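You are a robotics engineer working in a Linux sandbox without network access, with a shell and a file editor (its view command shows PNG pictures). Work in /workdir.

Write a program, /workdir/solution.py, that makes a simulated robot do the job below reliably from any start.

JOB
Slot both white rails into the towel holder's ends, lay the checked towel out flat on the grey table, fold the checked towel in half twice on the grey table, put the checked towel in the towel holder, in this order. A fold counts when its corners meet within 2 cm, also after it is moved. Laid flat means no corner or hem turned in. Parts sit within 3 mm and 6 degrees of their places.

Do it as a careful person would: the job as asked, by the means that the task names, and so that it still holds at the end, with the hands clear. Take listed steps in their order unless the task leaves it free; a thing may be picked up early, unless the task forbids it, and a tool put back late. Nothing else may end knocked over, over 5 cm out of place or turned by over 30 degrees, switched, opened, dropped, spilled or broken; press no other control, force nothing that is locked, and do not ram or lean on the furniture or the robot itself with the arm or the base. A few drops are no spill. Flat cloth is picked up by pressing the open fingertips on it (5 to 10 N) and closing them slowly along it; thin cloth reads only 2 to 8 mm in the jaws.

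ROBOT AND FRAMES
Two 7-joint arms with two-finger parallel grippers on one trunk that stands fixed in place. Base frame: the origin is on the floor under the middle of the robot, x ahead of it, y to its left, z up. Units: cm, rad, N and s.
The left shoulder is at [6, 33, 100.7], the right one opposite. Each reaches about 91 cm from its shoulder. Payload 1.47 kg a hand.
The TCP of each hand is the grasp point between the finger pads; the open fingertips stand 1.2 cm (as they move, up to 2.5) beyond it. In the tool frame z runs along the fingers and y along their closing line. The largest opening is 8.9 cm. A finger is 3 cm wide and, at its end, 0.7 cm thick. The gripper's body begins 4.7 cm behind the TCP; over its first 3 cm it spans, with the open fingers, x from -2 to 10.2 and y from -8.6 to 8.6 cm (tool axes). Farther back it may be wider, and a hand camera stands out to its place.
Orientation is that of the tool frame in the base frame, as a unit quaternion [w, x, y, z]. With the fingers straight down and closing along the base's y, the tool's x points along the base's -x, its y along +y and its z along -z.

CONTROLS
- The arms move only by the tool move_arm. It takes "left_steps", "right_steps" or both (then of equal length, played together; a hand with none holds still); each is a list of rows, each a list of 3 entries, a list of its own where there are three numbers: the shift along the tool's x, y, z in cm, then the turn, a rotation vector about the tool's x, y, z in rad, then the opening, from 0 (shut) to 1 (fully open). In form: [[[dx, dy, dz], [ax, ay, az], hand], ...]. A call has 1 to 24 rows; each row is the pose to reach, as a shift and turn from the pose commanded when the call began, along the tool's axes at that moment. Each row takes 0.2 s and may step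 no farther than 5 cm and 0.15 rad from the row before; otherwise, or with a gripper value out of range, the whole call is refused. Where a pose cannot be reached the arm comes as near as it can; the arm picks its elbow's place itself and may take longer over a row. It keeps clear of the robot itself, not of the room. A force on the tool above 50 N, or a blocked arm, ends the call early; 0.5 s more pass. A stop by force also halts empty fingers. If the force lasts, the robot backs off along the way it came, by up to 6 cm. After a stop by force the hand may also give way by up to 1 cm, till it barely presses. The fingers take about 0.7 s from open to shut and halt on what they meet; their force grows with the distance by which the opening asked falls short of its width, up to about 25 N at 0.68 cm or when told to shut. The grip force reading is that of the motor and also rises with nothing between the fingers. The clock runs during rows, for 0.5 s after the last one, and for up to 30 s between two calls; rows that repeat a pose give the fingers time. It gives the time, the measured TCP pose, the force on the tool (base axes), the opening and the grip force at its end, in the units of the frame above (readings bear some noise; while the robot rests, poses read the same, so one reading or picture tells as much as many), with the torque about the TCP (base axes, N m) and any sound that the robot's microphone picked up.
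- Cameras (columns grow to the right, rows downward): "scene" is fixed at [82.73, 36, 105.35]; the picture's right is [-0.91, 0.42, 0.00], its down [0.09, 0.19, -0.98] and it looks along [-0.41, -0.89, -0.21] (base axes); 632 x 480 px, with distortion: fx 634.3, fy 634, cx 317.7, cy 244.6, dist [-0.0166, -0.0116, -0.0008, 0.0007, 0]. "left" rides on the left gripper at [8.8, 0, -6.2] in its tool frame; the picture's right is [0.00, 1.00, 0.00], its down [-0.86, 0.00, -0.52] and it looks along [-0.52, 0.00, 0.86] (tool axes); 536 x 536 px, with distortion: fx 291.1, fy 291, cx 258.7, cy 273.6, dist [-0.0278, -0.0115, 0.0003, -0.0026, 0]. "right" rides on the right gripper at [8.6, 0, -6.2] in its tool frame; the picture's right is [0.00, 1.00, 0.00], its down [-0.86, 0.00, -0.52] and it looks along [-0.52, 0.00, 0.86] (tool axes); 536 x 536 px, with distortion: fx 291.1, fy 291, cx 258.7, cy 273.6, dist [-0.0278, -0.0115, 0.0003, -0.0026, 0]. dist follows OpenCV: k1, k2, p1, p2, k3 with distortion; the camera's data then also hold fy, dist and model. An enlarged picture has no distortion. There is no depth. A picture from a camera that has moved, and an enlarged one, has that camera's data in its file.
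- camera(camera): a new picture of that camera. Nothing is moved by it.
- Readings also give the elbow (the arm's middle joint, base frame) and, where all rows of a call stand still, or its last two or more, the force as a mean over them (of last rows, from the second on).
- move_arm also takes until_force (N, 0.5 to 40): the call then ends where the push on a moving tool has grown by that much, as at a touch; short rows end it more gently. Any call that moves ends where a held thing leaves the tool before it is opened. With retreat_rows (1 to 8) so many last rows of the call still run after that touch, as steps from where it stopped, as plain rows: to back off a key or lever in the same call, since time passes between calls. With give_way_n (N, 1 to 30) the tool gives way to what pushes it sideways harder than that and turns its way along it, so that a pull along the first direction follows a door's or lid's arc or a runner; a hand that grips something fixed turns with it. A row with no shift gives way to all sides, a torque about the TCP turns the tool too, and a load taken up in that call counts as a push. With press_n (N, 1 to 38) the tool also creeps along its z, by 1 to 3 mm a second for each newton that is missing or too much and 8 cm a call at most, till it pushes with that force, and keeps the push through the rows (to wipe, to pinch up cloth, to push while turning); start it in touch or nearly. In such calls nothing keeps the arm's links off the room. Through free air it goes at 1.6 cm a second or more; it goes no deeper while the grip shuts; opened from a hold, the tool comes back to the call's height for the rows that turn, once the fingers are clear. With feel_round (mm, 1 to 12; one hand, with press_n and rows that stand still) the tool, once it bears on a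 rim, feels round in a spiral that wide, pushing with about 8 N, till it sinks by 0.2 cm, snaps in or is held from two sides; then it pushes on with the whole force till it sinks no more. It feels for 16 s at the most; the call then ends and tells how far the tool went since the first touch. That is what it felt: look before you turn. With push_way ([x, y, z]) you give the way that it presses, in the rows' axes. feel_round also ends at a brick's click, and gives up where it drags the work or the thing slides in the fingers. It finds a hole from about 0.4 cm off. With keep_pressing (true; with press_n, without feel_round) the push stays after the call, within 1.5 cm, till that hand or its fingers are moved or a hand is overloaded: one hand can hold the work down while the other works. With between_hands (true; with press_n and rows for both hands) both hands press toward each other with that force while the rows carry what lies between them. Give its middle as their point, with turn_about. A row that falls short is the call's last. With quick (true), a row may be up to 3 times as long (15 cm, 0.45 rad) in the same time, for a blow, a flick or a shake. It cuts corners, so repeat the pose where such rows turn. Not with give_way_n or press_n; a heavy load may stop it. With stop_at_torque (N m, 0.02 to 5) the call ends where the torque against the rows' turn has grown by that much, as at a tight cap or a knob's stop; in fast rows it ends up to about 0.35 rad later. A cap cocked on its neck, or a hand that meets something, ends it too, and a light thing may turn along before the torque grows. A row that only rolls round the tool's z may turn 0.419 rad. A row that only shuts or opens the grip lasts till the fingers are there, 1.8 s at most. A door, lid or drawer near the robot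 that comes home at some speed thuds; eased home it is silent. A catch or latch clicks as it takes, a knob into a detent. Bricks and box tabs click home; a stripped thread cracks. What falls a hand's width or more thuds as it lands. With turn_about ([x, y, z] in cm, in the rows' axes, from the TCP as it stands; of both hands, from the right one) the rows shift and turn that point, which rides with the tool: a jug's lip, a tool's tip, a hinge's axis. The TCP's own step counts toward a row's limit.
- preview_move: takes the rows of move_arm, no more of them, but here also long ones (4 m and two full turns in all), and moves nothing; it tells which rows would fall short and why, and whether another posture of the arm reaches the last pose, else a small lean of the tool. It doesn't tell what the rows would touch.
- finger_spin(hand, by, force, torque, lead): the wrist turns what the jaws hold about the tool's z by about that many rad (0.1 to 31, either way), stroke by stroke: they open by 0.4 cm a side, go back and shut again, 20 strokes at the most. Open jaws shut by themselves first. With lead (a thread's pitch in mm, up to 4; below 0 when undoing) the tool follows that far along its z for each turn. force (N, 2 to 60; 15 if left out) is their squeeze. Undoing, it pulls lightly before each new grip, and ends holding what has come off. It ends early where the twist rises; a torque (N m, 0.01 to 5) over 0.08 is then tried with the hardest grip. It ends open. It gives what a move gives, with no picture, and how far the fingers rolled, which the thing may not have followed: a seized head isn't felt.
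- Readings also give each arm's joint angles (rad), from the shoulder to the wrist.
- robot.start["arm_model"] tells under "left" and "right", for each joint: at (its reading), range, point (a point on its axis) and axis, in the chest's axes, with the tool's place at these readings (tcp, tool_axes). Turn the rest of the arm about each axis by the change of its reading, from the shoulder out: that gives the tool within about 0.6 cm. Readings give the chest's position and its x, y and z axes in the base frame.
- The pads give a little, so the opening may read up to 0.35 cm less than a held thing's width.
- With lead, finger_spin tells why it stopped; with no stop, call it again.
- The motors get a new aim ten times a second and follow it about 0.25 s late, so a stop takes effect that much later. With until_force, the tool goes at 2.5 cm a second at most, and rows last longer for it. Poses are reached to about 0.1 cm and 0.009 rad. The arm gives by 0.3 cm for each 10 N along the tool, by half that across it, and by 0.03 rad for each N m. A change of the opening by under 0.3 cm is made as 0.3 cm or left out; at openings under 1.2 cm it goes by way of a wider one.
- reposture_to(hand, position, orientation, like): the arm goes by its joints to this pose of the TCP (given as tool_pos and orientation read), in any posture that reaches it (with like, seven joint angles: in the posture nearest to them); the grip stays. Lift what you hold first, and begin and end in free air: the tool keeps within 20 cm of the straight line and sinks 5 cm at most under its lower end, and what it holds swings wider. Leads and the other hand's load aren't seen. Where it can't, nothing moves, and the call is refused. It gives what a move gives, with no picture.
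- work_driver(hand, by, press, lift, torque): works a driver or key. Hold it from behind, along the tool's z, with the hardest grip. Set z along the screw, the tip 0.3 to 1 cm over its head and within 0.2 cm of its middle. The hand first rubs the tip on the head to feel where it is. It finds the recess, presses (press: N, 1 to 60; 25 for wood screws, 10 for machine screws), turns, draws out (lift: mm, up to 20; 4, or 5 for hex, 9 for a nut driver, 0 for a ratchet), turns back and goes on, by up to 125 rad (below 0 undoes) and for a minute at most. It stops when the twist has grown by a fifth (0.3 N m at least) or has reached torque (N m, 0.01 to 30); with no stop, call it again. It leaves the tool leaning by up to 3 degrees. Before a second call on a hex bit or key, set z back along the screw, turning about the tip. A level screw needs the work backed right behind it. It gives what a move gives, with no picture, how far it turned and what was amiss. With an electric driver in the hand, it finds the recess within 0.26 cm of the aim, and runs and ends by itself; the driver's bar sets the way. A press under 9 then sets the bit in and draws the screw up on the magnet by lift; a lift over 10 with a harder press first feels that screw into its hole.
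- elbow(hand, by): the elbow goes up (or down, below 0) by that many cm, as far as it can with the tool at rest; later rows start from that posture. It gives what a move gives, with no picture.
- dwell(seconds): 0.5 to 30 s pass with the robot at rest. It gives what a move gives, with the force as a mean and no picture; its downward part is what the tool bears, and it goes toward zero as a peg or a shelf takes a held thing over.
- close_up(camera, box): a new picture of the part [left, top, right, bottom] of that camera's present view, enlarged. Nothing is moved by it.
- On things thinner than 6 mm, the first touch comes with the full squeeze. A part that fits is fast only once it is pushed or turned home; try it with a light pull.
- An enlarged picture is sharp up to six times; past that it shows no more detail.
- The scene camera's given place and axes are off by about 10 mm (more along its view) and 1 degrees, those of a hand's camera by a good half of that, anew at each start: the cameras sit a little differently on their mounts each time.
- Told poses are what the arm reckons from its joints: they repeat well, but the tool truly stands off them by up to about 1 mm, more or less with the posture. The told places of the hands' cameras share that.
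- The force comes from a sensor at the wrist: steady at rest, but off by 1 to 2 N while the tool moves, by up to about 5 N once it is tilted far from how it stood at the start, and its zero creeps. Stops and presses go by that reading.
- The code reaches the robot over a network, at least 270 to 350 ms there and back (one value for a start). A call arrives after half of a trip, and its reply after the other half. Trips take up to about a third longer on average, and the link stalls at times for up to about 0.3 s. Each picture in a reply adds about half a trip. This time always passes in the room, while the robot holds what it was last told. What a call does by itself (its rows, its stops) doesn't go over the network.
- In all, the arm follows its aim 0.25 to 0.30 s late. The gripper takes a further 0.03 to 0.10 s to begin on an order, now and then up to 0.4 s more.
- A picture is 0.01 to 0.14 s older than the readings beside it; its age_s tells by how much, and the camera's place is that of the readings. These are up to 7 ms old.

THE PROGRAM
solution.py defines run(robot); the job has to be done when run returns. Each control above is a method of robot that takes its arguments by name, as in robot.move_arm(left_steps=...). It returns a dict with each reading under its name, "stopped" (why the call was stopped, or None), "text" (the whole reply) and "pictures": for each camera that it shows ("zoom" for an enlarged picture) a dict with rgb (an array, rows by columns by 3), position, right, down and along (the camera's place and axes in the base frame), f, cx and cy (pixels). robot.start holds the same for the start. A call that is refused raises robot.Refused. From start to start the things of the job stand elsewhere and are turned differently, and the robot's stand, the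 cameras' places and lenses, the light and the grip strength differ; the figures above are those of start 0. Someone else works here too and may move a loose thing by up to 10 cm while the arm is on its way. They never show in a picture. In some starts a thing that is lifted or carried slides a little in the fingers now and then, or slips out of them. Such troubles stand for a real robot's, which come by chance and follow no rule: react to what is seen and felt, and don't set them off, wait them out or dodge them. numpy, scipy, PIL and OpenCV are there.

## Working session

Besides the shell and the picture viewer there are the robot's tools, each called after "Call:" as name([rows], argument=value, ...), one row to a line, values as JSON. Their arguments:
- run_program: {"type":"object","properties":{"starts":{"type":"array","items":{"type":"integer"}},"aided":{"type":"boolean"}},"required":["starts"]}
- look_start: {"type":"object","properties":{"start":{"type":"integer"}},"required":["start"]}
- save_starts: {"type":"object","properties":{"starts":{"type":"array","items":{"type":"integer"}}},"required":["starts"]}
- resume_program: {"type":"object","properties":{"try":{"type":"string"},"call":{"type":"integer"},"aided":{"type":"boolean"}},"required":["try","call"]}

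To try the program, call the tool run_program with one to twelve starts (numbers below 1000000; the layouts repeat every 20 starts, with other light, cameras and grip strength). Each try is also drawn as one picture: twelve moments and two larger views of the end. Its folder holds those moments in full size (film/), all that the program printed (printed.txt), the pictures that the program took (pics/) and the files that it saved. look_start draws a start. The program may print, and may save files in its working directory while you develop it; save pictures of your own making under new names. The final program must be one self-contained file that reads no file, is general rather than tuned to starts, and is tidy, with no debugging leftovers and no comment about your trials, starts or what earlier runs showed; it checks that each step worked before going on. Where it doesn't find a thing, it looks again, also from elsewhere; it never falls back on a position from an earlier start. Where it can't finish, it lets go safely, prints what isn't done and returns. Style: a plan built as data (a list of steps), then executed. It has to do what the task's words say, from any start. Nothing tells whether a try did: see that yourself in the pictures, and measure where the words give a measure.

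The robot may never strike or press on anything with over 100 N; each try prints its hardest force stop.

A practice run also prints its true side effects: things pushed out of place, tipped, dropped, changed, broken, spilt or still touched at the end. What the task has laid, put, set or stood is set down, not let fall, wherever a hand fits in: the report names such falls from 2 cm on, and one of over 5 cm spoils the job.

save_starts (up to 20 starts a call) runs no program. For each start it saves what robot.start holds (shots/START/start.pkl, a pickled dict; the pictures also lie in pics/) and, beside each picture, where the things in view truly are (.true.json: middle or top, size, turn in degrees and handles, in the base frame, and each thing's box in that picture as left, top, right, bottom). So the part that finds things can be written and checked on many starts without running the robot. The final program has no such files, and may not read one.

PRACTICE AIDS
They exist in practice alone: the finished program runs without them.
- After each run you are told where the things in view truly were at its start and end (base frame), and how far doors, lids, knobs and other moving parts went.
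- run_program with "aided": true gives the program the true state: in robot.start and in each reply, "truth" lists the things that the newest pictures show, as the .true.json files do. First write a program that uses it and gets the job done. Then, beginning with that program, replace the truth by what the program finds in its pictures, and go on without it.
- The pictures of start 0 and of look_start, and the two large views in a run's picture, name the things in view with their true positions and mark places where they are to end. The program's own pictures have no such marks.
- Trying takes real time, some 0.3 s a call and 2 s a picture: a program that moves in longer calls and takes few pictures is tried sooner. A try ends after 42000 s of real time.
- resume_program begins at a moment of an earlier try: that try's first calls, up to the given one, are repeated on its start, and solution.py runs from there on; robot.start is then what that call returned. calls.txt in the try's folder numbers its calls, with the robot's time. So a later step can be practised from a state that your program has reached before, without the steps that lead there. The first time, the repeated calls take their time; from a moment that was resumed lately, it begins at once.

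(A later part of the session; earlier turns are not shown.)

View /workdir/tmp/m.png

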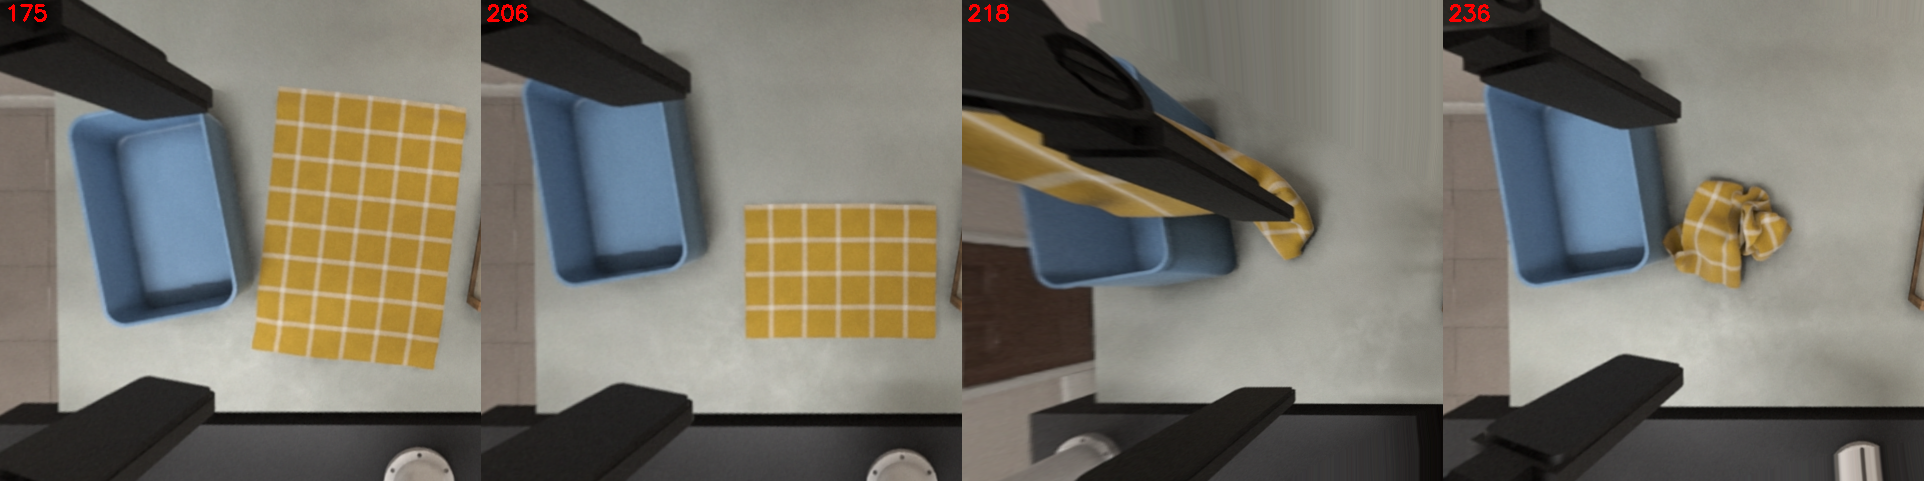

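```bash
cd /workdir && cat src/30_holder* src/40_rails*
```

```text
# ---------------------------------------------------------------- seeing the holder and the rails

HOLDER_SIZE = np.array([34.0, 23.0, 5.0])
BOARD = 0.8
FLOOR_Z, RIM_Z = TABLE_Z + BOARD, TABLE_Z + HOLDER_SIZE[2]
SLOT_OFFSET, SLOT_WIDTH, RIB = 15.6, 1.8, 0.4
RAIL_SIZE, RAIL_ROUNDING = np.array([21.2, 1.4, 4.2]), 0.13
MOUNT_SPREAD = np.array([0.01, 0.01, 0.01, 0.5, 0.5, 0.8])
BOX_EDGES = [(a, a | bit) for a in range(8) for bit in (1, 2, 4) if not a & bit]
BOX_CORNERS = np.array([[(k >> axis & 1) - 0.5 for axis in range(3)] for k in range(8)])


FIXED = (0.0,) * 6
ON_TABLE = (1.0, 1.0, 0.0, 0.0, 0.0, 0.1)
CLOSE_BY = (0.5, 0.5, 0.2, 0.003, 0.003, 0.02)
IN_JAWS = (1.0, 0.2, 0.5, 0.0, 0.05, 0.0)
FALLEN = (1.0, 1.0, 1.0, 0.03, 0.1, 0.1)


@dataclass
class Body:
    """A rigid thing made of boxes, each a middle and a size in the thing's own axes.

    The thing reaches by rounding beyond its boxes. play tells how freely it may be shifted along and
    turned about its axes to fit a picture.
    """
    boxes: list
    white: bool
    centre: np.ndarray
    axes: np.ndarray
    rounding: float = 0.0
    play: tuple = ON_TABLE

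    @property
    def angle(self):
        return angle_of(self.axes[:, 0])

    def moved(self, change):
        return replace(self, centre=self.to_world(change[:3]),
                       axes=self.axes @ Rotation.from_rotvec(change[3:]).as_matrix())

    def to_world(self, local):
        return self.centre + np.asarray(local) @ self.axes.T

    def to_local(self, points):
        return (np.asarray(points) - self.centre) @ self.axes

    def depth(self, origin, rays):
        """How far along each ray the thing is met, or infinity."""
        start, rays = self.to_local(origin), rays @ self.axes + 1e-12
        nearest = np.full(len(rays), np.inf)
        for middle, size in self.boxes:
            one, other = (middle - size / 2 - start) / rays, (middle + size / 2 - start) / rays
            enter, leave = np.minimum(one, other).max(1), np.maximum(one, other).min(1)
            nearest = np.where((enter < leave) & (enter > 0), np.minimum(nearest, enter), nearest)
        return nearest

    def edge_points(self, spacing):
        """Points along the edges and the edges' directions there, in the thing's own axes."""
        points, ways = [], []
        for middle, size in self.boxes:
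            corners = middle + BOX_CORNERS * size
            for a, b in BOX_EDGES:
                span = corners[b] - corners[a]
                count = max(5, int(np.linalg.norm(span) / spacing))
                points.append(corners[a] + span * np.linspace(0, 1, count + 2)[1:-1, None])
                ways.append(np.tile(unit(span), (count, 1)))
        return np.concatenate(points), np.concatenate(ways)


def level_axes(angle):
    return Rotation.from_euler("z", angle).as_matrix()


def holder_at(centre, angle):
    length, width, height = HOLDER_SIZE
    boxes = [([0, 0, BOARD / 2], [length, width, BOARD])]
    for side in (1, -1):
        boxes.append(([0, side * (width - BOARD) / 2, height / 2], [length, BOARD, height]))
        for end in (1, -1):
            boxes.append(([end * (SLOT_OFFSET + (SLOT_WIDTH + RIB) / 2), side * (width - 3 * BOARD) / 2, height / 2],
                          [RIB, BOARD, height]))
    return Body(list(np.array(boxes, float)), False, at_height(centre, TABLE_Z), level_axes(angle))


def rail_at(centre, angle, ground=FLOOR_Z):
    return Body([(np.zeros(3), RAIL_SIZE - 2 * RAIL_ROUNDING)], True, at_height(centre, ground + RAIL_SIZE[2] / 2),
                level_axes(angle), RAIL_ROUNDING)


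def rail_in_slot(holder, end):
    return rail_at(holder.to_world([end * SLOT_OFFSET, 0, 0]), holder.angle + PI / 2)


def is_wood(tones):
    red, yellow = tones[..., 0], tones[..., 1]
    return (red > 0.12) & (yellow > 0.05) & (yellow < 1.6 * red)


def spot_holder(view, near):
    """A rough pose of the holder, or None."""
    chart = Chart(near, 50, 0.4)
    tones, seen = chart.draw(view, TABLE_Z + 2.5)
    wood = ndimage.binary_fill_holes(chart.tidy(chart.tidy(is_wood(tones) & seen, 0.4, 0.8), 2.8, 0.4))
    patches = chart.patches(chart.tidy(wood, 0.4, 3.0), 150)
    return holder_at(*chart.box_round(patches[0])[:2]) if patches else None


def locate_holder(view, rough):
    """The holder fitted to a picture, and the share of its outline found.

    A slotted rail hides the end of the floor, so the lengthwise place is first taken from the walls' tops.
    """
    holder = fit_bodies([view], [rough], view.mount, reaches=(16, 8))[0][0]
    along = np.arange(-22, 22.01, 0.1)
    tops = [[(x, side * (HOLDER_SIZE[1] - BOARD) / 2, HOLDER_SIZE[2]) for x in along] for side in (1, -1)]
    tones, seen = view.tones(holder.to_world(tops))
    wooden = np.where(seen, np.clip(tones[..., 0] / 0.1 - 1, -1, 1), 0).sum(0)
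    shift = max(np.arange(-3.5, 3.51, 0.1), key=lambda x: wooden[abs(along - x) < HOLDER_SIZE[0] / 2].sum())
    bodies, _, shares = fit_bodies([view], [holder.moved([shift, 0, 0, 0, 0, 0])], view.mount, reaches=(4, 2, 2))
    return bodies[0], shares[0]


def is_seated(view, holder, end):
    """Whether a rail is down in this slot: its inner face shows pale, and its outline is in place."""
    home = rail_in_slot(holder, end)
    face = np.array([[(along, end * RAIL_SIZE[1] / 2, up) for along in range(-9, 10)] for up in (-1.2, 0, 1.2)])
    floor = [[(x, y, BOARD) for x in range(-14, 15, 2)] for y in range(-9, 10, 2)]
    face_hue, floor_hue = (paleness(view.colours(view.project(points)))
                           for points in (home.to_world(face), holder.to_world(floor)))
    covered = np.mean(face_hue > np.percentile(floor_hue, 30) + 0.07)
    bodies, _, shares = fit_bodies([view], [home, replace(holder, play=FIXED)], view.mount, reaches=(4, 2))
    log("  end", end, covered, np.median(face_hue), np.percentile(floor_hue, 30), shares[0], home.to_local(bodies[0].centre), math.degrees(bodies[0].angle - home.angle))
    return (covered > 0.3 and shares[0] > 0.55 and np.linalg.norm(bodies[0].centre - home.centre) < 0.4 and
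            abs(nearest_turn(bodies[0].angle - home.angle, 0)) < 0.025)


def spot_rails(view, holder, filled=()):
    """Rough poses of the loose rails in and about the holder: bright bars, sought in every direction."""
    chart = Chart(holder.centre, 34, 0.25)
    tones, seen = chart.draw(view, FLOOR_Z + RAIL_SIZE[2] - 0.5)
    blue = tones[..., 2] - tones[..., 1]
    wood = is_wood(tones) & seen
    if not wood.any():
        return []
    inside = chart.fill(rectangle(holder.centre, holder.angle, HOLDER_SIZE[0] + 6, HOLDER_SIZE[1]))
    levels = [min(np.median(blue[wood]), -0.2), 0.0, max(np.percentile(blue[inside & seen], 98), 0.2)]
    white = np.where(seen, np.interp(blue, levels, [0, 0.55, 1]), 0.55).astype(np.float32)
    for end in filled:
        inside &= ~chart.fill(rectangle(rail_in_slot(holder, end).centre, holder.angle, 5, HOLDER_SIZE[1]))
    stencil = Chart((0, 0), 13, chart.cell)
    shapes = list(itertools.product(holder.angle + np.radians(np.arange(0, 180, 3)), RAIL_SIZE[1:]))
    scores = []
    for angle, width in shapes:
        bar = stencil.fill(rectangle((0, 0), angle, RAIL_SIZE[0], width))
        tips = stencil.fill(rectangle((0, 0), angle, RAIL_SIZE[0] + 2, width)) & ~bar
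        flanks = [stencil.fill(rectangle(side * (width / 2 + 1.4) * left_of(heading(angle)), angle, RAIL_SIZE[0], 1.4))
                  for side in (1, -1)]
        bar, tips, *flanks = (cv2.filter2D(white, -1, np.float32(part / part.sum())) for part in [bar, tips] + flanks)
        scores.append((bar - 0.85 * np.maximum(*flanks) - 0.15 * np.minimum(*flanks) - 0.1 * tips) * inside)
    scores, rails = np.array(scores), []
    while len(rails) + len(filled) < 2 and scores.max() > 0.2:
        k, row, column = np.unravel_index(scores.argmax(), scores.shape)
        log("  spotted", float(scores.max()), shapes[k][1])
        rails.append(rail_at(chart.points[row, column], shapes[k][0]))
        scores[:, chart.fill(rectangle(rails[-1].centre, shapes[k][0], 2 * RAIL_SIZE[0], 5.0))] = 0
    return rails


def resting_poses(view, rough):
    """How a rail spotted in this picture may rest: on edge or on its side, each end on the floor or propped up."""
    lens = view.pose()[0]
    rays = rough.to_world(RAIL_SIZE * [[0.5, 0, 0.4], [-0.5, 0, 0.4]]) - lens
    for roll, height in ((0.0, RAIL_SIZE[2]), (-PI / 2, RAIL_SIZE[1])):
        for props in ((0, 0), (0, 4.2), (4.2, 0), (0, 2), (2, 0), (4.2, 4.2)):
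            tops = lens + rays * ((FLOOR_Z + height + np.array(props) - lens[2]) / rays[:, 2])[:, None]
            along = unit(tops[0] - tops[1])
            axes = level_axes(angle_of(along)) @ Rotation.from_euler("xy", [roll, -math.asin(along[2])]).as_matrix()
            yield replace(rough, centre=tops.mean(0) - [0, 0, height / 2], axes=axes, play=FALLEN)


def locate_rail(views, rough, others):
    """The pose of a loose rail that fits the pictures best, and the share of its outline found."""
    best, best_share = None, 0.0
    for guess in resting_poses(views[0], rough):
        bodies, _, shares = fit_bodies(views, [guess] + others, views[0].mount, reaches=(14, 7, 3, 2))
        log("  guess", shares[0], others[-1].to_local(bodies[0].centre), bodies[0].axes[2])
        if shares[0] > best_share:
            best, best_share = bodies[0], shares[0]
        if best_share > 0.85:
            break
    return best, best_share


def paleness(colours, black=30):
    """High for white and grey, low for wood and for what is darker than black."""
    return colours[..., 2] / (colours[..., 0] + black)


def find_steps(colours, by_hue, black):
    """Where each row of colours steps from dark or wooden to pale, and whether it does."""
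    if by_hue:
        profiles = 200 * paleness(ndimage.gaussian_filter1d(colours, 3.0, axis=1), black)
    else:
        change = colours[:, -6:].mean(1) - colours[:, :6].mean(1)
        profiles = np.einsum("ijk,ik->ij", colours, change) / (np.linalg.norm(change, axis=1, keepdims=True) + 1)
        profiles *= (paleness(colours[:, -6:].mean(1), black) > paleness(colours[:, :6].mean(1), black) + 0.06)[:, None]
    slopes = ndimage.gaussian_filter1d(profiles, 3.0, order=1)
    peaks = slopes[:, 8:-8].argmax(1) + 8
    before, top, after = (slopes[np.arange(len(peaks)), peaks + k] for k in (-1, 0, 1))
    return (peaks + 0.5 * (before - after) / np.minimum(before - 2 * top + after, -1e-6),
            (top > 0.8) & (top >= before) & (top >= after))


def match_edges(view, mount, bodies, reach):
    """Finds, within reach pixels of where the bodies' outlines should be, where they are in the picture.

    Gives for each body its outline points (own axes), the pixels found, the outline's normals there,
    and the number of points that were sought.
    """
    place, _ = view.pose(mount)
    offsets = np.arange(-reach - 2, reach + 2.01, 0.25)
    matches = []
    for body in bodies:
        local, ways = body.edge_points(0.6)
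        points, ways = body.to_world(local), ways @ body.axes.T
        rays = points - place
        aside = np.cross(rays, ways)
        aside *= (np.linalg.norm(rays, axis=1) / view.focal[0] / (np.linalg.norm(aside, axis=1) + 1e-9))[:, None]

        def pale_at(shift):
            depths = np.array([other.depth(place, rays + shift * aside) for other in bodies])
            whites = np.array([other.white for other in bodies])[depths.argmin(0)]
            return np.where(np.isinf(depths.min(0)), 1.0, whites)

        rise = pale_at(0.05) - pale_at(-0.05)
        hidden = np.min([other.depth(place, rays) for other in bodies], axis=0) < 0.999
        pixels = view.project(points, mount)
        usable = (rise != 0) & (rise == pale_at(2.5) - pale_at(-2.5)) & ~hidden & view.clear(pixels)
        if not usable.any():
            matches.append((local[:0], pixels[:0], pixels[:0], 0))
            continue
        tangents = view.project(points + 0.1 * ways, mount) - pixels
        normals = tangents[:, ::-1] * [-1, 1] / (np.linalg.norm(tangents, axis=1, keepdims=True) + 1e-9)
        normals *= np.sign(np.sum(normals * (view.project(points + aside, mount) - pixels), 1) * rise)[:, None]
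        local, pixels, normals = local[usable], pixels[usable], normals[usable]
        rim = view.project(points + body.rounding * aside / np.linalg.norm(aside, axis=1, keepdims=True), mount)
        bulge = abs(np.sum((rim[usable] - pixels) * normals, 1))
        lines = pixels[:, None] + (offsets - bulge[:, None])[..., None] * normals[:, None]
        shifts, good = find_steps(view.colours(lines), reach > 2, 30 if body.white else 3)
        matches.append((local[good], (pixels + (offsets[0] + 0.25 * shifts[:, None]) * normals)[good], normals[good], len(local)))
    return matches


def fit_bodies(views, bodies, mount, calibrate=False, reaches=(8, 4, 2, 2)):
    """Shifts and turns the bodies on the table till their outlines fit the pictures.

    With calibrate, the camera's mount is fitted too. Gives the bodies, the mount, and for each body the
    share of its outline that was found in its place.
    """
    scale = np.concatenate([body.play for body in bodies] + [MOUNT_SPREAD * calibrate])
    free = scale > 0
    for reach in reaches:
        matches = [match_edges(view, mount, bodies, reach) for view in views]

        def unpack(values):
            changes = np.zeros(len(scale))
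            changes[free] = values * scale[free]
            return [body.moved(change) for body, change in zip(bodies, changes.reshape(-1, 6))], mount + changes[-6:]

        def misses(values):
            moved, trial = unpack(values)
            return [np.concatenate([np.sum((view.project(body.to_world(found[k][0]), trial) - found[k][1]) *
                                           found[k][2], 1) for view, found in zip(views, matches)])
                    for k, body in enumerate(moved)]

        def cost(values):
            miss = np.concatenate(misses(values))
            return np.concatenate([miss / (1 + (8 * miss / reach)**2)**0.25, 0.2 * reach * values,
                                   math.sqrt(2 * reach) * unpack(values)[1] / MOUNT_SPREAD])

        values = optimize.least_squares(cost, np.zeros(free.sum()), max_nfev=20).x
        shares = [np.sum(abs(miss) < 1.4) / max(12, sum(found[k][3] for found in matches))
                  for k, miss in enumerate(misses(values))]
        bodies, mount = unpack(values)
    return bodies, mount, shares


# ---------------------------------------------------------------- slotting the rails

ENTRY_TILT = 0.047
ENTRY_SWINGS = (0.0, 0.009, -0.009)
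CARRY_CLEARANCE, FINGER_ROOM = 2.0, 4.4
SIGHT_HEIGHT, SIGHT_SHORT, SIGHT_INWARD = 0.8, 0.4, 3.8
END_PLAY = (HOLDER_SIZE[1] - 2 * BOARD - RAIL_SIZE[0]) / 2
SEARCH_SPOTS = [(50, -48), (50, -15), (45, -70), (70, -40), (50, 10)]
HANDOVER_SPOT, HANDOVER_ROLL = np.array([44.0, -4.0, 94.0]), -0.62


def rail_held(point, turn=(0, 0, 0)):
    """A rail in the axes of a hand that grips this point of it, turned so from straight onto its top edge."""
< truncated lines 302-326 >
..._SPOTS:
            self.holder = spot_holder(self.eye.look(spot, 55), spot)
            if self.holder:
                return
        raise Trouble("the towel holder is not in sight")

    def view_from_above(self):
        """A picture with the holder in its middle; the holder's rough pose is taken from it."""
        for _ in range(4):
            if self.holder is None:
                self.search()
            before = self.holder
            view = self.eye.look(before.centre, 38, closing_yaw("right", before.centre, heading(before.angle)))
            self.holder = spot_holder(view, before.centre)
            if self.holder:
                self.holder = holder_at(self.holder.centre, nearest_turn(self.holder.angle, before.angle))
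                if np.linalg.norm(self.holder.centre - before.centre) < 5:
                    return view
        raise Trouble("the towel holder could not be brought into view")

    def calibrate(self):
        """Finds how the camera really sits on its mount, from pictures of the holder taken all round."""
        views = [self.view_from_above()]
        bodies = [self.holder] + spot_rails(views[0], self.holder)
        centre = self.holder.centre[:2]
        for turn, distance, aside in ((-PI / 2, 30, 0), (-0.3, 42, 11), (0.3, 42, -11), (PI / 2, 24, 0)):
            yaw = easy_yaw("right", centre) + turn
            views.append(self.eye.look(centre + aside * left_of(heading(yaw)), distance, yaw))
        bodies, mount, shares = fit_bodies(views, bodies, np.zeros(6), True, (20, 12, 6, 3, 2, 2))
        log("calibrated", mount, shares, bodies[0].centre, math.degrees(bodies[0].angle))
        if shares[0] < 0.55 or max(abs(mount) / MOUNT_SPREAD) > 4:
            raise Trouble("the pictures of the towel holder do not agree")
        self.eye.mount, self.holder = mount, bodies[0]

    def inspect(self):
        """Looks where the holder is, whether the rails pushed home are still there, and where loose ones are."""
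        self.overview = self.view_from_above()
        self.holder, share = locate_holder(self.overview, self.holder)
        if share < 0.4:
            raise Trouble("the towel holder's outline could not be made out")
        self.filled = [end for end in self.filled if is_seated(self.overview, self.holder, end)]
        self.loose = spot_rails(self.overview, self.holder, self.filled)
        log("inspect", share, self.holder.centre, self.filled, [self.holder.to_local(b.centre) for b in self.loose])

    def choose_way(self):
        """Which slot the first loose rail goes to, the wall that the camera is to be over, and the yaw to grip with.

        The turn on the way is to pass by the other rail, and the wrist is to stay well within its range.
        """
        rail, ways = self.loose[0], []
        for end, half_turns, side in itertools.product({1, -1} - set(self.filled), (0, 1), (1, -1)):
            spot = self.holder.to_world([end * (SLOT_OFFSET - SIGHT_INWARD), 0, 0])
            yaw = nearest_turn(rail.angle + half_turns * PI, easy_yaw("right", rail.centre), 2 * PI)
            turn = nearest_turn(self.holder.angle + side * PI / 2 - yaw, 0, 2 * PI)
            swept = at_height([spot[:2] + along * heading(yaw + share * turn)
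                               for along in range(-10, 11) for share in np.linspace(0, 1, 10)], TABLE_Z)
            crosses = any((abs(other.to_local(swept)[:, :2]) < RAIL_SIZE[:2] / 2 + 0.3).all(1).any()
                          for other in self.loose[1:])
            strain = max(abs(yaw - easy_yaw("right", rail.centre)), abs(yaw + turn - easy_yaw("right", spot)))
            ways.append((strain + 10 * (strain > 2.45) + 2 * crosses + 0.2 * abs(turn), end, side, yaw))
        return min(ways)[1:]

    def examine_rail(self, yaw):
        """The first loose rail's full pose, from pictures of both its sides; its x points against the yaw."""
        rough = rail_at(self.loose[0].centre, yaw + PI)
        views = [self.overview] + [self.eye.look(rough.centre[:2] + aside * left_of(heading(yaw)), 30, yaw)
                                   for aside in (13, -13)]
        slotted = [replace(rail_in_slot(self.holder, end), play=FIXED) for end in self.filled]
        dump("examine", (views, rough, self.loose[1:] + slotted + [self.holder]))
        rail, share = locate_rail(views, rough, self.loose[1:] + slotted + [self.holder])
        if share < 0.5:
            raise Trouble("the rail could not be made out")
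        return rail

    def grip(self, hand, held, rail, width):
        """Comes onto the rail from 4.5 cm away and shuts the jaws on it."""
        arms = self.arms
        arms.go({hand: hand_for(held, rail, 4.5, width + 2.6)})
        if not arms.go({hand: hand_for(held, rail)}, until_force=6):
            raise Trouble("the fingers met something on their way to the rail")
        arms.go({hand: arms.shifted(hand, 0, gap=0)})
        if abs(arms.width(hand) - width) > 0.35:
            raise Trouble("the rail is not in the jaws")
        arms.holding = {hand}

    def draw_from_wall(self, rail, inward):
        """Presses the shut fingertips on a rail, and slides it so far toward the holder's middle."""
        arms, yaw = self.arms, closing_yaw("right", rail.centre, inward)
        top = rail.to_world(BOX_CORNERS * RAIL_SIZE)[:, 2].max()
        arms.go({"right": fingertips_at("right", at_height(rail.centre, RIM_Z + 3), yaw, 0.0)}, rest=1)
        arms.go({"right": fingertips_at("right", at_height(rail.centre, top - 0.3), yaw, 0.0)}, until_force=3)
        pos, axes = arms.pos("right"), arms.axes("right")
        arms.play([{"right": (pos + share * inward, axes, 0.0)} for share in [0, 0, 0, *np.linspace(0, 1, 12)]], press_n=5)
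        arms.go({"right": arms.shifted("right", np.array([0, 0, 5]))})

    def pick_rail(self, yaw):
        """Takes up the first loose rail by its faces, with one end under the camera."""
        rail = self.examine_rail(yaw)
        upright = rail.axes[2, 2] > 0.7
        self.held, width = (BY_FACES, RAIL_SIZE[1]) if upright else (BY_EDGES, RAIL_SIZE[2])
        _, aside, height = self.holder.to_local(hand_for(self.held, rail).pos)
        if width / 2 + FINGER_ROOM > HOLDER_SIZE[1] / 2 - abs(aside) > 0 and height < HOLDER_SIZE[2]:
            self.draw_from_wall(rail, (math.copysign(3.6, aside) - aside) * self.holder.axes[:, 1])
            raise Trouble("the rail lay too near the holder's wall")
        self.arms.go({"right": hand_for(self.held, rail, 10, FULL_GAP)}, rest=1)
        bodies = [replace(rail, play=ON_TABLE if upright else FALLEN)] + self.loose[1:] + [self.holder]
        bodies, _, shares = fit_bodies([self.eye.snap()], bodies, self.eye.mount)
        log("near", shares, rail.to_local(bodies[0].centre), self.holder.to_local(bodies[-1].centre))
        if shares[0] < 0.4 or np.linalg.norm(bodies[0].centre - rail.centre) > 1.2:
            raise Trouble("the rail is no longer where it was")
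        self.grip("right", self.held, rail, width)
        self.lift_clear()
        if not upright:
            self.turn_upright()

    def turn_upright(self):
        """Passes a rail that is held by its edges to the left hand, and takes it back by its faces."""
        arms = self.arms
        level = replace(BY_FACES, centre=HANDOVER_SPOT, axes=level_axes(-PI / 2))
        rolled = level.moved([0, 0, 0, HANDOVER_ROLL, 0, 0])
        arms.go({"right": replace(arms.here("right"), pos=at_height(arms.pos("right"), HANDOVER_SPOT[2]))},
                {"right": hand_for(BY_EDGES, rolled), "left": hand_for(BY_FAR_END, rolled, 14)}, step=3)
        self.grip("left", BY_FAR_END, rolled, RAIL_SIZE[1])
        arms.go({"right": hand_for(BY_EDGES, rolled, gap=7)}, {"right": hand_for(BY_EDGES, rolled, 9)})
        arms.go({"right": hand_for(BY_FACES, level, 12), "left": hand_for(BY_FAR_END, level)})
        self.grip("right", BY_FACES, level, RAIL_SIZE[1])
        self.held = BY_FACES
        arms.go({"left": hand_for(BY_FAR_END, level, gap=4)}, {"left": hand_for(BY_FAR_END, level, 9)},
                {"left": PARKED["left"]})

    def rail_in_hand(self):
        axes = self.arms.axes("right")
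        return replace(self.held, centre=self.arms.pos("right") + axes @ self.held.centre, axes=axes @ self.held.axes)

    def lift_clear(self):
        """Lifts the rail straight up till it is clear of the holder's rim."""
        lowest = self.rail_in_hand().to_world(BOX_CORNERS * RAIL_SIZE)[:, 2].min()
        rise = np.array([0, 0, max(0.0, RIM_Z + CARRY_CLEARANCE - lowest)])
        self.arms.go({"right": self.arms.shifted("right", rise)}, step=1.2)

    def over_slot(self, slot, height, short=0.0, tilt=0.0, inward=0.0, swing=0.0):
        """The move that has the rail's end under the camera so high above the rim and so far short of home.

        slot names the holder's end and the wall that the camera is over. tilt raises the rail's other end and
        swing moves it aside.
        """
        end, side = slot
        axes = self.holder.axes @ level_axes(swing - side * PI / 2) @ Rotation.from_euler("y", tilt).as_matrix()
        corner = self.holder.to_world([end * (SLOT_OFFSET - inward), side * (short - RAIL_SIZE[0] / 2),
                                       HOLDER_SIZE[2] + height])
        rail = replace(self.held, centre=corner - axes @ (RAIL_SIZE * [0.5, 0, -0.5]), axes=axes)
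        return {"right": hand_for(self.held, rail)}

    def carry(self, slot):
        """Brings the rail along the holder, and then turns it across, beside its slot."""
        spot = self.holder.to_world([slot[0] * (SLOT_OFFSET - SIGHT_INWARD), 0, 0])
        lengthwise = self.holder.axes[:, 0] * self.holder.axes[:, 0].dot(spot - self.rail_in_hand().centre)
        self.arms.go({"right": self.arms.shifted("right", lengthwise)},
                     self.over_slot(slot, CARRY_CLEARANCE, SIGHT_SHORT, inward=SIGHT_INWARD), step=2)

    def measure(self):
        """Sees in one picture how the rail sits in the jaws and where the holder is; gives how far the rail slid."""
        if self.arms.width("right") < RAIL_SIZE[1] / 2:
            raise Slipped("the rail has left the jaws")
        expected, holder = self.rail_in_hand(), replace(self.holder, play=CLOSE_BY)
        (rail, holder), _, shares = fit_bodies([self.eye.snap()], [expected, holder], self.eye.mount,
                                               reaches=(40, 20, 10, 5, 2, 2))
        log("held", shares, expected.to_local(rail.centre), np.degrees(Rotation.from_matrix(expected.axes.T @ rail.axes).as_rotvec()), self.holder.to_local(holder.centre))
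        if min(shares) < 0.4:
            raise Trouble("the rail and its slot could not be made out")
        axes, ends = self.arms.axes("right"), RAIL_SIZE * [[0.5, 0, 0], [-0.5, 0, 0]]
        self.holder = holder
        self.held = replace(rail, centre=(rail.centre - self.arms.pos("right")) @ axes, axes=axes.T @ rail.axes)
        if self.held.to_local([[1.5, 0, 2.5], [-1.5, 0, 2.5]])[:, 2].min() < -RAIL_SIZE[2] / 2 - 0.1:
            raise Trouble("the rail sits too deep in the jaws")
        return np.linalg.norm(rail.to_world(ends) - expected.to_world(ends), axis=1).max()

    def sight(self, slot):
        """Holds the rail just over the rim beside its slot till it is seen to sit still in the jaws."""
        for _ in range(4):
            self.arms.go(self.over_slot(slot, SIGHT_HEIGHT, SIGHT_SHORT, inward=SIGHT_INWARD), step=1.5, rest=2)
            if self.measure() < 0.7:
                return
            self.lift_clear()
        raise Trouble("the rail keeps sliding in the jaws")

    def push_home(self, slot, swing):
        """Dips one end of the rail into its slot, sets it against the wall, levels it and lowers it.

        Tells whether it went all the way down.
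        """
        arms = self.arms

        def pose(*arguments):
            return self.over_slot(slot, *arguments, swing=swing)

        arms.go(pose(0.45, 0.3, ENTRY_TILT), step=1, rest=1)
        arms.go(pose(0.45, 0.3, ENTRY_TILT), rest=1)
        levelled = pose(-1.1, -END_PLAY / 2)
        arms.go(pose(-0.65, 0.3, ENTRY_TILT), pose(-0.65, -END_PLAY / 2, ENTRY_TILT), levelled,
                step=0.15, until_force=5)
        log("in", swing, arms.pos("right") - levelled["right"].pos, arms.force("right"), arms.readings["right_torque"])
        if arms.pos("right")[2] < levelled["right"].pos[2] + 0.5:
            arms.go(pose(-1.5), pose(FLOOR_Z - RIM_Z - 0.8), step=0.3, until_force=7)
        log("home", arms.pos("right") - pose(FLOOR_Z - RIM_Z)["right"].pos, arms.force("right"))
        return arms.pos("right")[2] < pose(FLOOR_Z - RIM_Z)["right"].pos[2] + 0.45

    def stand_back(self):
        """Stands the held rail lengthwise in the holder, away from the other loose one."""
        aside = sum(-math.copysign(4.0, self.holder.to_local(other.centre)[1]) for other in self.loose[1:])
        angle = nearest_turn(self.holder.angle, easy_yaw("right", self.holder.centre) + PI)
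        spot = self.holder.to_world([0, aside, 0])
        self.lift_clear()
        self.arms.go({"right": hand_for(self.held, rail_at(spot, angle, RIM_Z + CARRY_CLEARANCE))}, step=2)
        self.arms.go({"right": hand_for(self.held, rail_at(spot, angle, FLOOR_Z - 1))}, step=0.4, until_force=6)

    def insert(self, slot):
        """Tries the rail in its slot, each time measured afresh and swung a little differently."""
        self.carry(slot)
        for swing in ENTRY_SWINGS:
            self.sight(slot)
            if self.push_home(slot, swing):
                return
            self.lift_clear()
        raise Trouble("the rail does not go into its slot")

    def slot_rail(self):
        """Slots a loose rail; if it will not go in, it is stood back in the holder."""
        arms = self.arms
        if not self.loose:
            raise Trouble("no loose rail is in sight")
        end, side, yaw = self.choose_way()
        try:
            self.pick_rail(yaw)
            self.insert((end, side))
            self.filled.append(end)
        except Trouble as trouble:
            if arms.holding == {"right"} and not isinstance(trouble, Slipped):
                self.stand_back()
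            raise
        finally:
            arms.holding.clear()
            arms.go({"right": arms.shifted("right", 0, gap=arms.width("right") + 2.6)},
                    {"right": arms.shifted("right", np.array([0, 0, 10]))})

    def fill(self, count):
        """Slots another rail, unless so many are in already."""
        if len(self.filled) < count:
            self.slot_rail()
            self.inspect()
        self.require(count)

    def require(self, count):
        if len(self.filled) < count:
            raise Trouble("a rail is not seen in its slot")

    def confirm(self):
        """Looks afresh where the holder is and that both rails are in."""
        self.inspect()
        self.require(2)
```

```bash
cd /workdir && sed -n '1,/find room/p' runs/081_start252/log.txt | cut -c1-220 | head -120; grep -i -E "holder|rail" runs/081_start252/printed.txt | head
```

```text
STEP take the hands aside 0.0
REPOSTURE right 6.8 [ 20.98 -65.99 108.02] [-0.09, -0.62, -0.76, 2.08, -0.41, 1.53, -0.74]
   -> 8.0 [ 21.   -65.99 107.94] [-0.27, -0.54, -0.66, 2.09, -0.32, 1.49, -0.83]
STEP calibrate the camera 8.0
  spotted 0.84 1.4
  spotted 0.81 1.4
calibrated [-0.   -0.    0.01  0.   -0.12 -1.12] [0.97, 0.78, 0.87] [ 48.11 -33.34  74.  ] 10.63
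STEP find the rails 27.9
  spotted 0.79 1.4
  spotted 0.77 1.4
inspect 0.93 [ 48.13 -33.37  74.  ] [] [array([ 0.09, -3.58,  2.9 ]), array([-0.09,  3.58,  2.9 ])]
STEP slot the first rail 35.6
  guess 0.8 [-0.03 -3.52  3.08] [0.   0.01 1.  ]
  guess 0.48 [ 0.44 -3.57  4.49] [-0.28 -0.07  0.96]
  guess 0.46 [-0.38 -3.56  4.58] [ 0.27 -0.08  0.96]
  guess 0.8 [-0.03 -3.52  3.08] [0.   0.01 1.  ]
  guess 0.8 [-0.03 -3.52  3.08] [0.   0.01 1.  ]
  guess 0.53 [-0.48 -3.34  7.08] [ 0.  -0.1  1. ]
  guess 0.26 [ 0.21 -3.53  1.82] [ 0.   -1.    0.01]
  guess 0.23 [ 0.41 -3.85  4.35] [-0.11 -0.99 -0.07]
  guess 0.17 [-1.02 -4.02  3.88] [ 0.17 -0.99 -0.01]
  guess 0.26 [ 0.14 -3.52  1.81] [ 0.   -1.   -0.01]
  guess 0.26 [-0.28 -3.52  1.82] [ 0.   -1.   -0.02]
  guess 0.21 [ 0.64 -3.51  5.15] [-0.21 -0.97 -0.09]
near [1.0, 0.99, 0.92] [0.   0.06 0.  ] [-0.12  0.11  0.  ]
held [0.79, 0.8] [ 0.1  -0.1   0.06] [ 0.    0.33 -0.  ] [-0.32  0.57 -0.93]
in 0.0 [-0.15 -0.09  0.53] [ 0.9  0.5 -0.5] [-0.04, 0.03, 0.05]
home [-0.18 -0.19  3.63] [ 0.9  0.5 -0.5]
held [0.81, 0.83] [0.03 0.05 0.04] [-0.    6.51 -0.  ] [-0.12 -0.35  1.29]
held [0.91, 1.0] [ 0.03 -0.02 -0.19] [-0.   -1.58 -0.  ] [-0.01 -0.06 -0.03]
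in 0.01 [ 0.05 -0.03  0.06] [ 0.3 -0.7  1.6] [0.27, 0.1, 0.02]
home [-0.06  0.04  1.77] [ 0.1 -0.2 -0.7]
held [0.87, 0.98] [ 0.31 -0.02  0.01] [ 0.    2.05 -0.  ] [-0.13 -0.07 -0.12]
in -0.01 [-0.02  0.01  0.02] [ 0.4  0.1 -0.8] [0.0, 0.01, 0.02]
home [0.02 0.01 1.08] [ 0.2 -0.1 -0.7]
TROUBLE Trouble('the rail does not go into its slot')
REPOSTURE right 129.5 [ 21.   -65.79 107.95] [0.1, -0.74, -0.84, 2.07, -0.53, 1.61, -0.61]
   -> 131.8 [ 20.96 -66.04 108.07] [-0.27, -0.53, -0.66, 2.09, -0.32, 1.49, -0.83]
STEP find the rails 131.8
  spotted 0.79 1.4
  spotted 0.76 1.4
inspect 0.92 [ 47.44 -33.77  74.  ] [] [array([-0.1 , -3.53,  2.9 ]), array([-0.15,  3.58,  2.9 ])]
STEP slot the first rail 135.9
  guess 0.8 [-0.18 -3.52  3.08] [0. 0. 1.]
  guess 0.44 [ 0.27 -3.6   4.52] [-0.28 -0.09  0.95]
  guess 0.43 [-0.56 -3.59  4.6 ] [ 0.27 -0.09  0.96]
  guess 0.8 [-0.18 -3.52  3.08] [0. 0. 1.]
  guess 0.8 [-0.18 -3.52  3.08] [0. 0. 1.]
  guess 0.51 [-0.67 -3.33  7.07] [ 0.   -0.11  0.99]
  guess 0.26 [ 0.14 -3.54  1.8 ] [ 0.   -1.    0.01]
  guess 0.1 [ 0.75 -3.57  3.66] [-0.21 -0.98 -0.03]
  guess 0.2 [-1.16 -3.95  4.07] [ 0.17 -0.99 -0.01]
  guess 0.26 [-0.02 -3.53  1.8 ] [ 0.   -1.   -0.01]
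  guess 0.26 [-0.01 -3.53  1.8 ] [ 0.   -1.   -0.02]
  guess 0.33 [-0.95 -2.75  7.02] [ 0.   -1.   -0.06]
near [0.96, 0.99, 0.93] [-0.01 -0.    0.  ] [-0.08  0.06  0.  ]
held [0.73, 0.93] [ 0.14 -0.1  -0.07] [-0.    0.16 -0.  ] [-0.14  0.5  -0.39]
in 0.0 [ 0.   -0.03  0.13] [ 0.3  0.4 -0.6] [-0.02, 0.01, 0.02]
home [ 0.02 -0.1   2.53] [ 0.1  0.2 -0.5]
held [1.0, 0.79] [ 0.15  0.01 -0.16] [-0.    7.86 -0.  ] [-0.17 -0.55  0.21]
held [0.98, 1.0] [0.04 0.01 0.07] [ 0.  0. -0.] [0.07 0.09 0.37]
in 0.01 [-0.01  0.03  0.01] [-0.1 -0.2 -0.3] [0.04, -0.01, 0.01]
home [-0.04  0.04  1.52] [ 0.  -0.2 -0.8]
held [0.98, 1.0] [ 0.15 -0.01  0.55] [ 0.   10.28 -0.  ] [-0.05 -0.15 -0.11]
held [0.93, 0.97] [-0.01  0.03  0.06] [-0.   0.1 -0. ] [ 0.09 -0.07  0.09]
in -0.01 [0.05 0.02 0.02] [ 0.  -1.3  2.3] [0.3, 0.04, 0.01]
home [-0.04  0.07  0.85] [-0.1  1.9  0.7]
TROUBLE Trouble('the rail does not go into its slot')
STEP find the rails 236.4
  spotted 0.79 1.4
  spotted 0.78 1.4
inspect 0.92 [ 47.   -34.37  74.  ] [] [array([ 0.16, -3.58,  2.9 ]), array([0.13, 3.78, 2.9 ])]
STEP slot the first rail 240.5
  guess 0.8 [ 0.04 -3.53  3.08] [0. 0. 1.]
  guess 0.45 [ 0.48 -3.61  4.51] [-0.28 -0.09  0.96]
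  guess 0.43 [-0.32 -3.6   4.58] [ 0.27 -0.09  0.96]
  guess 0.8 [ 0.04 -3.53  3.08] [0. 0. 1.]
  guess 0.8 [ 0.04 -3.53  3.08] [0. 0. 1.]
  guess 0.54 [-0.42 -3.34  7.07] [ 0.  -0.1  1. ]
  guess 0.26 [-0.26 -3.53  1.82] [ 0. -1. -0.]
  guess 0.22 [ 0.48 -3.83  4.41] [-0.11 -0.99 -0.07]
  guess 0.21 [-0.48 -3.88  4.24] [ 0.12 -0.99 -0.05]
  guess 0.26 [ 0.24 -3.52  1.82] [ 0.   -1.   -0.01]
  guess 0.26 [ 0.25 -3.52  1.82] [ 0.   -1.   -0.02]
  guess 0.21 [ 0.67 -3.43  5.33] [-0.21 -0.97 -0.08]
near [1.0, 0.99, 0.92] [-0.01 -0.01 -0.  ] [-0.09  0.07  0.  ]
held [0.83, 0.9] [-0.02 -0.08 -0.19] [-0.    2.15 -0.  ] [-0.16  0.54 -0.53]
in 0.0 [-0.   -0.06 -0.08] [ 0.1  0.  -0.9] [-0.02, 0.02, 0.01]
home [-0.03 -0.03  0.64] [0.3 0.  0.5]
held [0.72, 1.0] [ 0.03 -0.1   0.37] [-0.   -0.79  0.  ] [-0.29  0.04  0.68]
in 0.01 [ 0.05 -0.13  0.53] [ 0.  -0.1 -0.8] [-0.02, 0.0, 0.01]
home [ 0.01 -0.26  3.62] [ 0.  -0.1 -0.8]
held [0.77, 0.57] [-0.03  0.11 -0.4 ] [ 0.    2.18 -0.  ] [-1.18 -0.81 -0.62]
held [0.69, 0.73] [ 0.05 -0.04  0.54] [-0.    0.66  0.  ] [-0.43 -0.12  0.92]
in -0.01 [ 0.06 -0.02  0.14] [ 0.1 -0.9  2.4] [0.37, 0.01, 0.0]
home [-0.06 -0.03  1.73] [-0.4  0.4 -0.8]
TROUBLE Trouble('the rail does not go into its slot')
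STEP find the rails 335.8
  spotted 0.78 1.4
  spotted 0.78 1.4
inspect 0.93 [ 44.65 -35.56  74.  ] [] [array([ 0.38, -3.31,  2.9 ]), array([0.17, 3.75, 2.9 ])]
STEP slot the first rail 340.0
  guess 0.81 [ 0.34 -3.32  3.07] [0. 0. 1.]
  guess 0.46 [ 0.73 -3.41  4.47] [-0.27 -0.08  0.96]
  guess 0.44 [-0.08 -3.39  4.54] [ 0.28 -0.08  0.96]
  guess 0.81 [ 0.34 -3.32  3.07] [0. 0. 1.]
  guess 0.81 [ 0.34 -3.32  3.07] [0. 0. 1.]
  guess 0.55 [-0.13 -3.13  7.06] [ 0.   -0.09  1.  ]
  guess 0.26 [ 0.62 -3.34  1.81] [ 0.   -1.    0.01]
  guess 0.11 [ 1.42 -3.27  3.66] [-0.21 -0.98 -0.01]
  guess 0.18 [-0.27 -3.64  4.31] [ 0.14 -0.99 -0.05]
  guess 0.26 [ 0.53 -3.33  1.8 ] [ 0.   -1.   -0.01]
  guess 0.26 [ 0.54 -3.33  1.81] [ 0.   -1.   -0.02]
  guess 0.33 [-0.5  -2.54  6.99] [ 0.   -1.   -0.07]
near [1.0, 0.99, 0.9] [-0.05 -0.   -0.  ] [-0.1   0.09  0.  ]
held [0.74, 0.81] [ 0.02 -0.12 -0.02] [-0.   -0.22  0.  ] [-0.33  0.53 -0.88]
in 0.0 [-0.07 -0.05  0.29] [-0.3  0.1 -0.7] [0.02, -0.04, 0.0]
home [-0.01 -0.13  3.32] [-0.2  0.2 -0.8]
held [0.89, 0.96] [ 0.05  0.06 -0.  ] [-0.    7.02  0.  ] [-0.03 -0.23  1.03]
held [0.92, 0.9] [ 0.02  0.01 -0.03] [ 0.   -0.18 -0.  ] [ 0.07 -0.09  0.16]
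Could not slot the first rail: the rail does not go into its slot.
Could not slot the first rail: the rail does not go into its slot.
Could not slot the first rail: the rail does not go into its slot.
Could not slot the first rail: the rail does not go into its slot.
```

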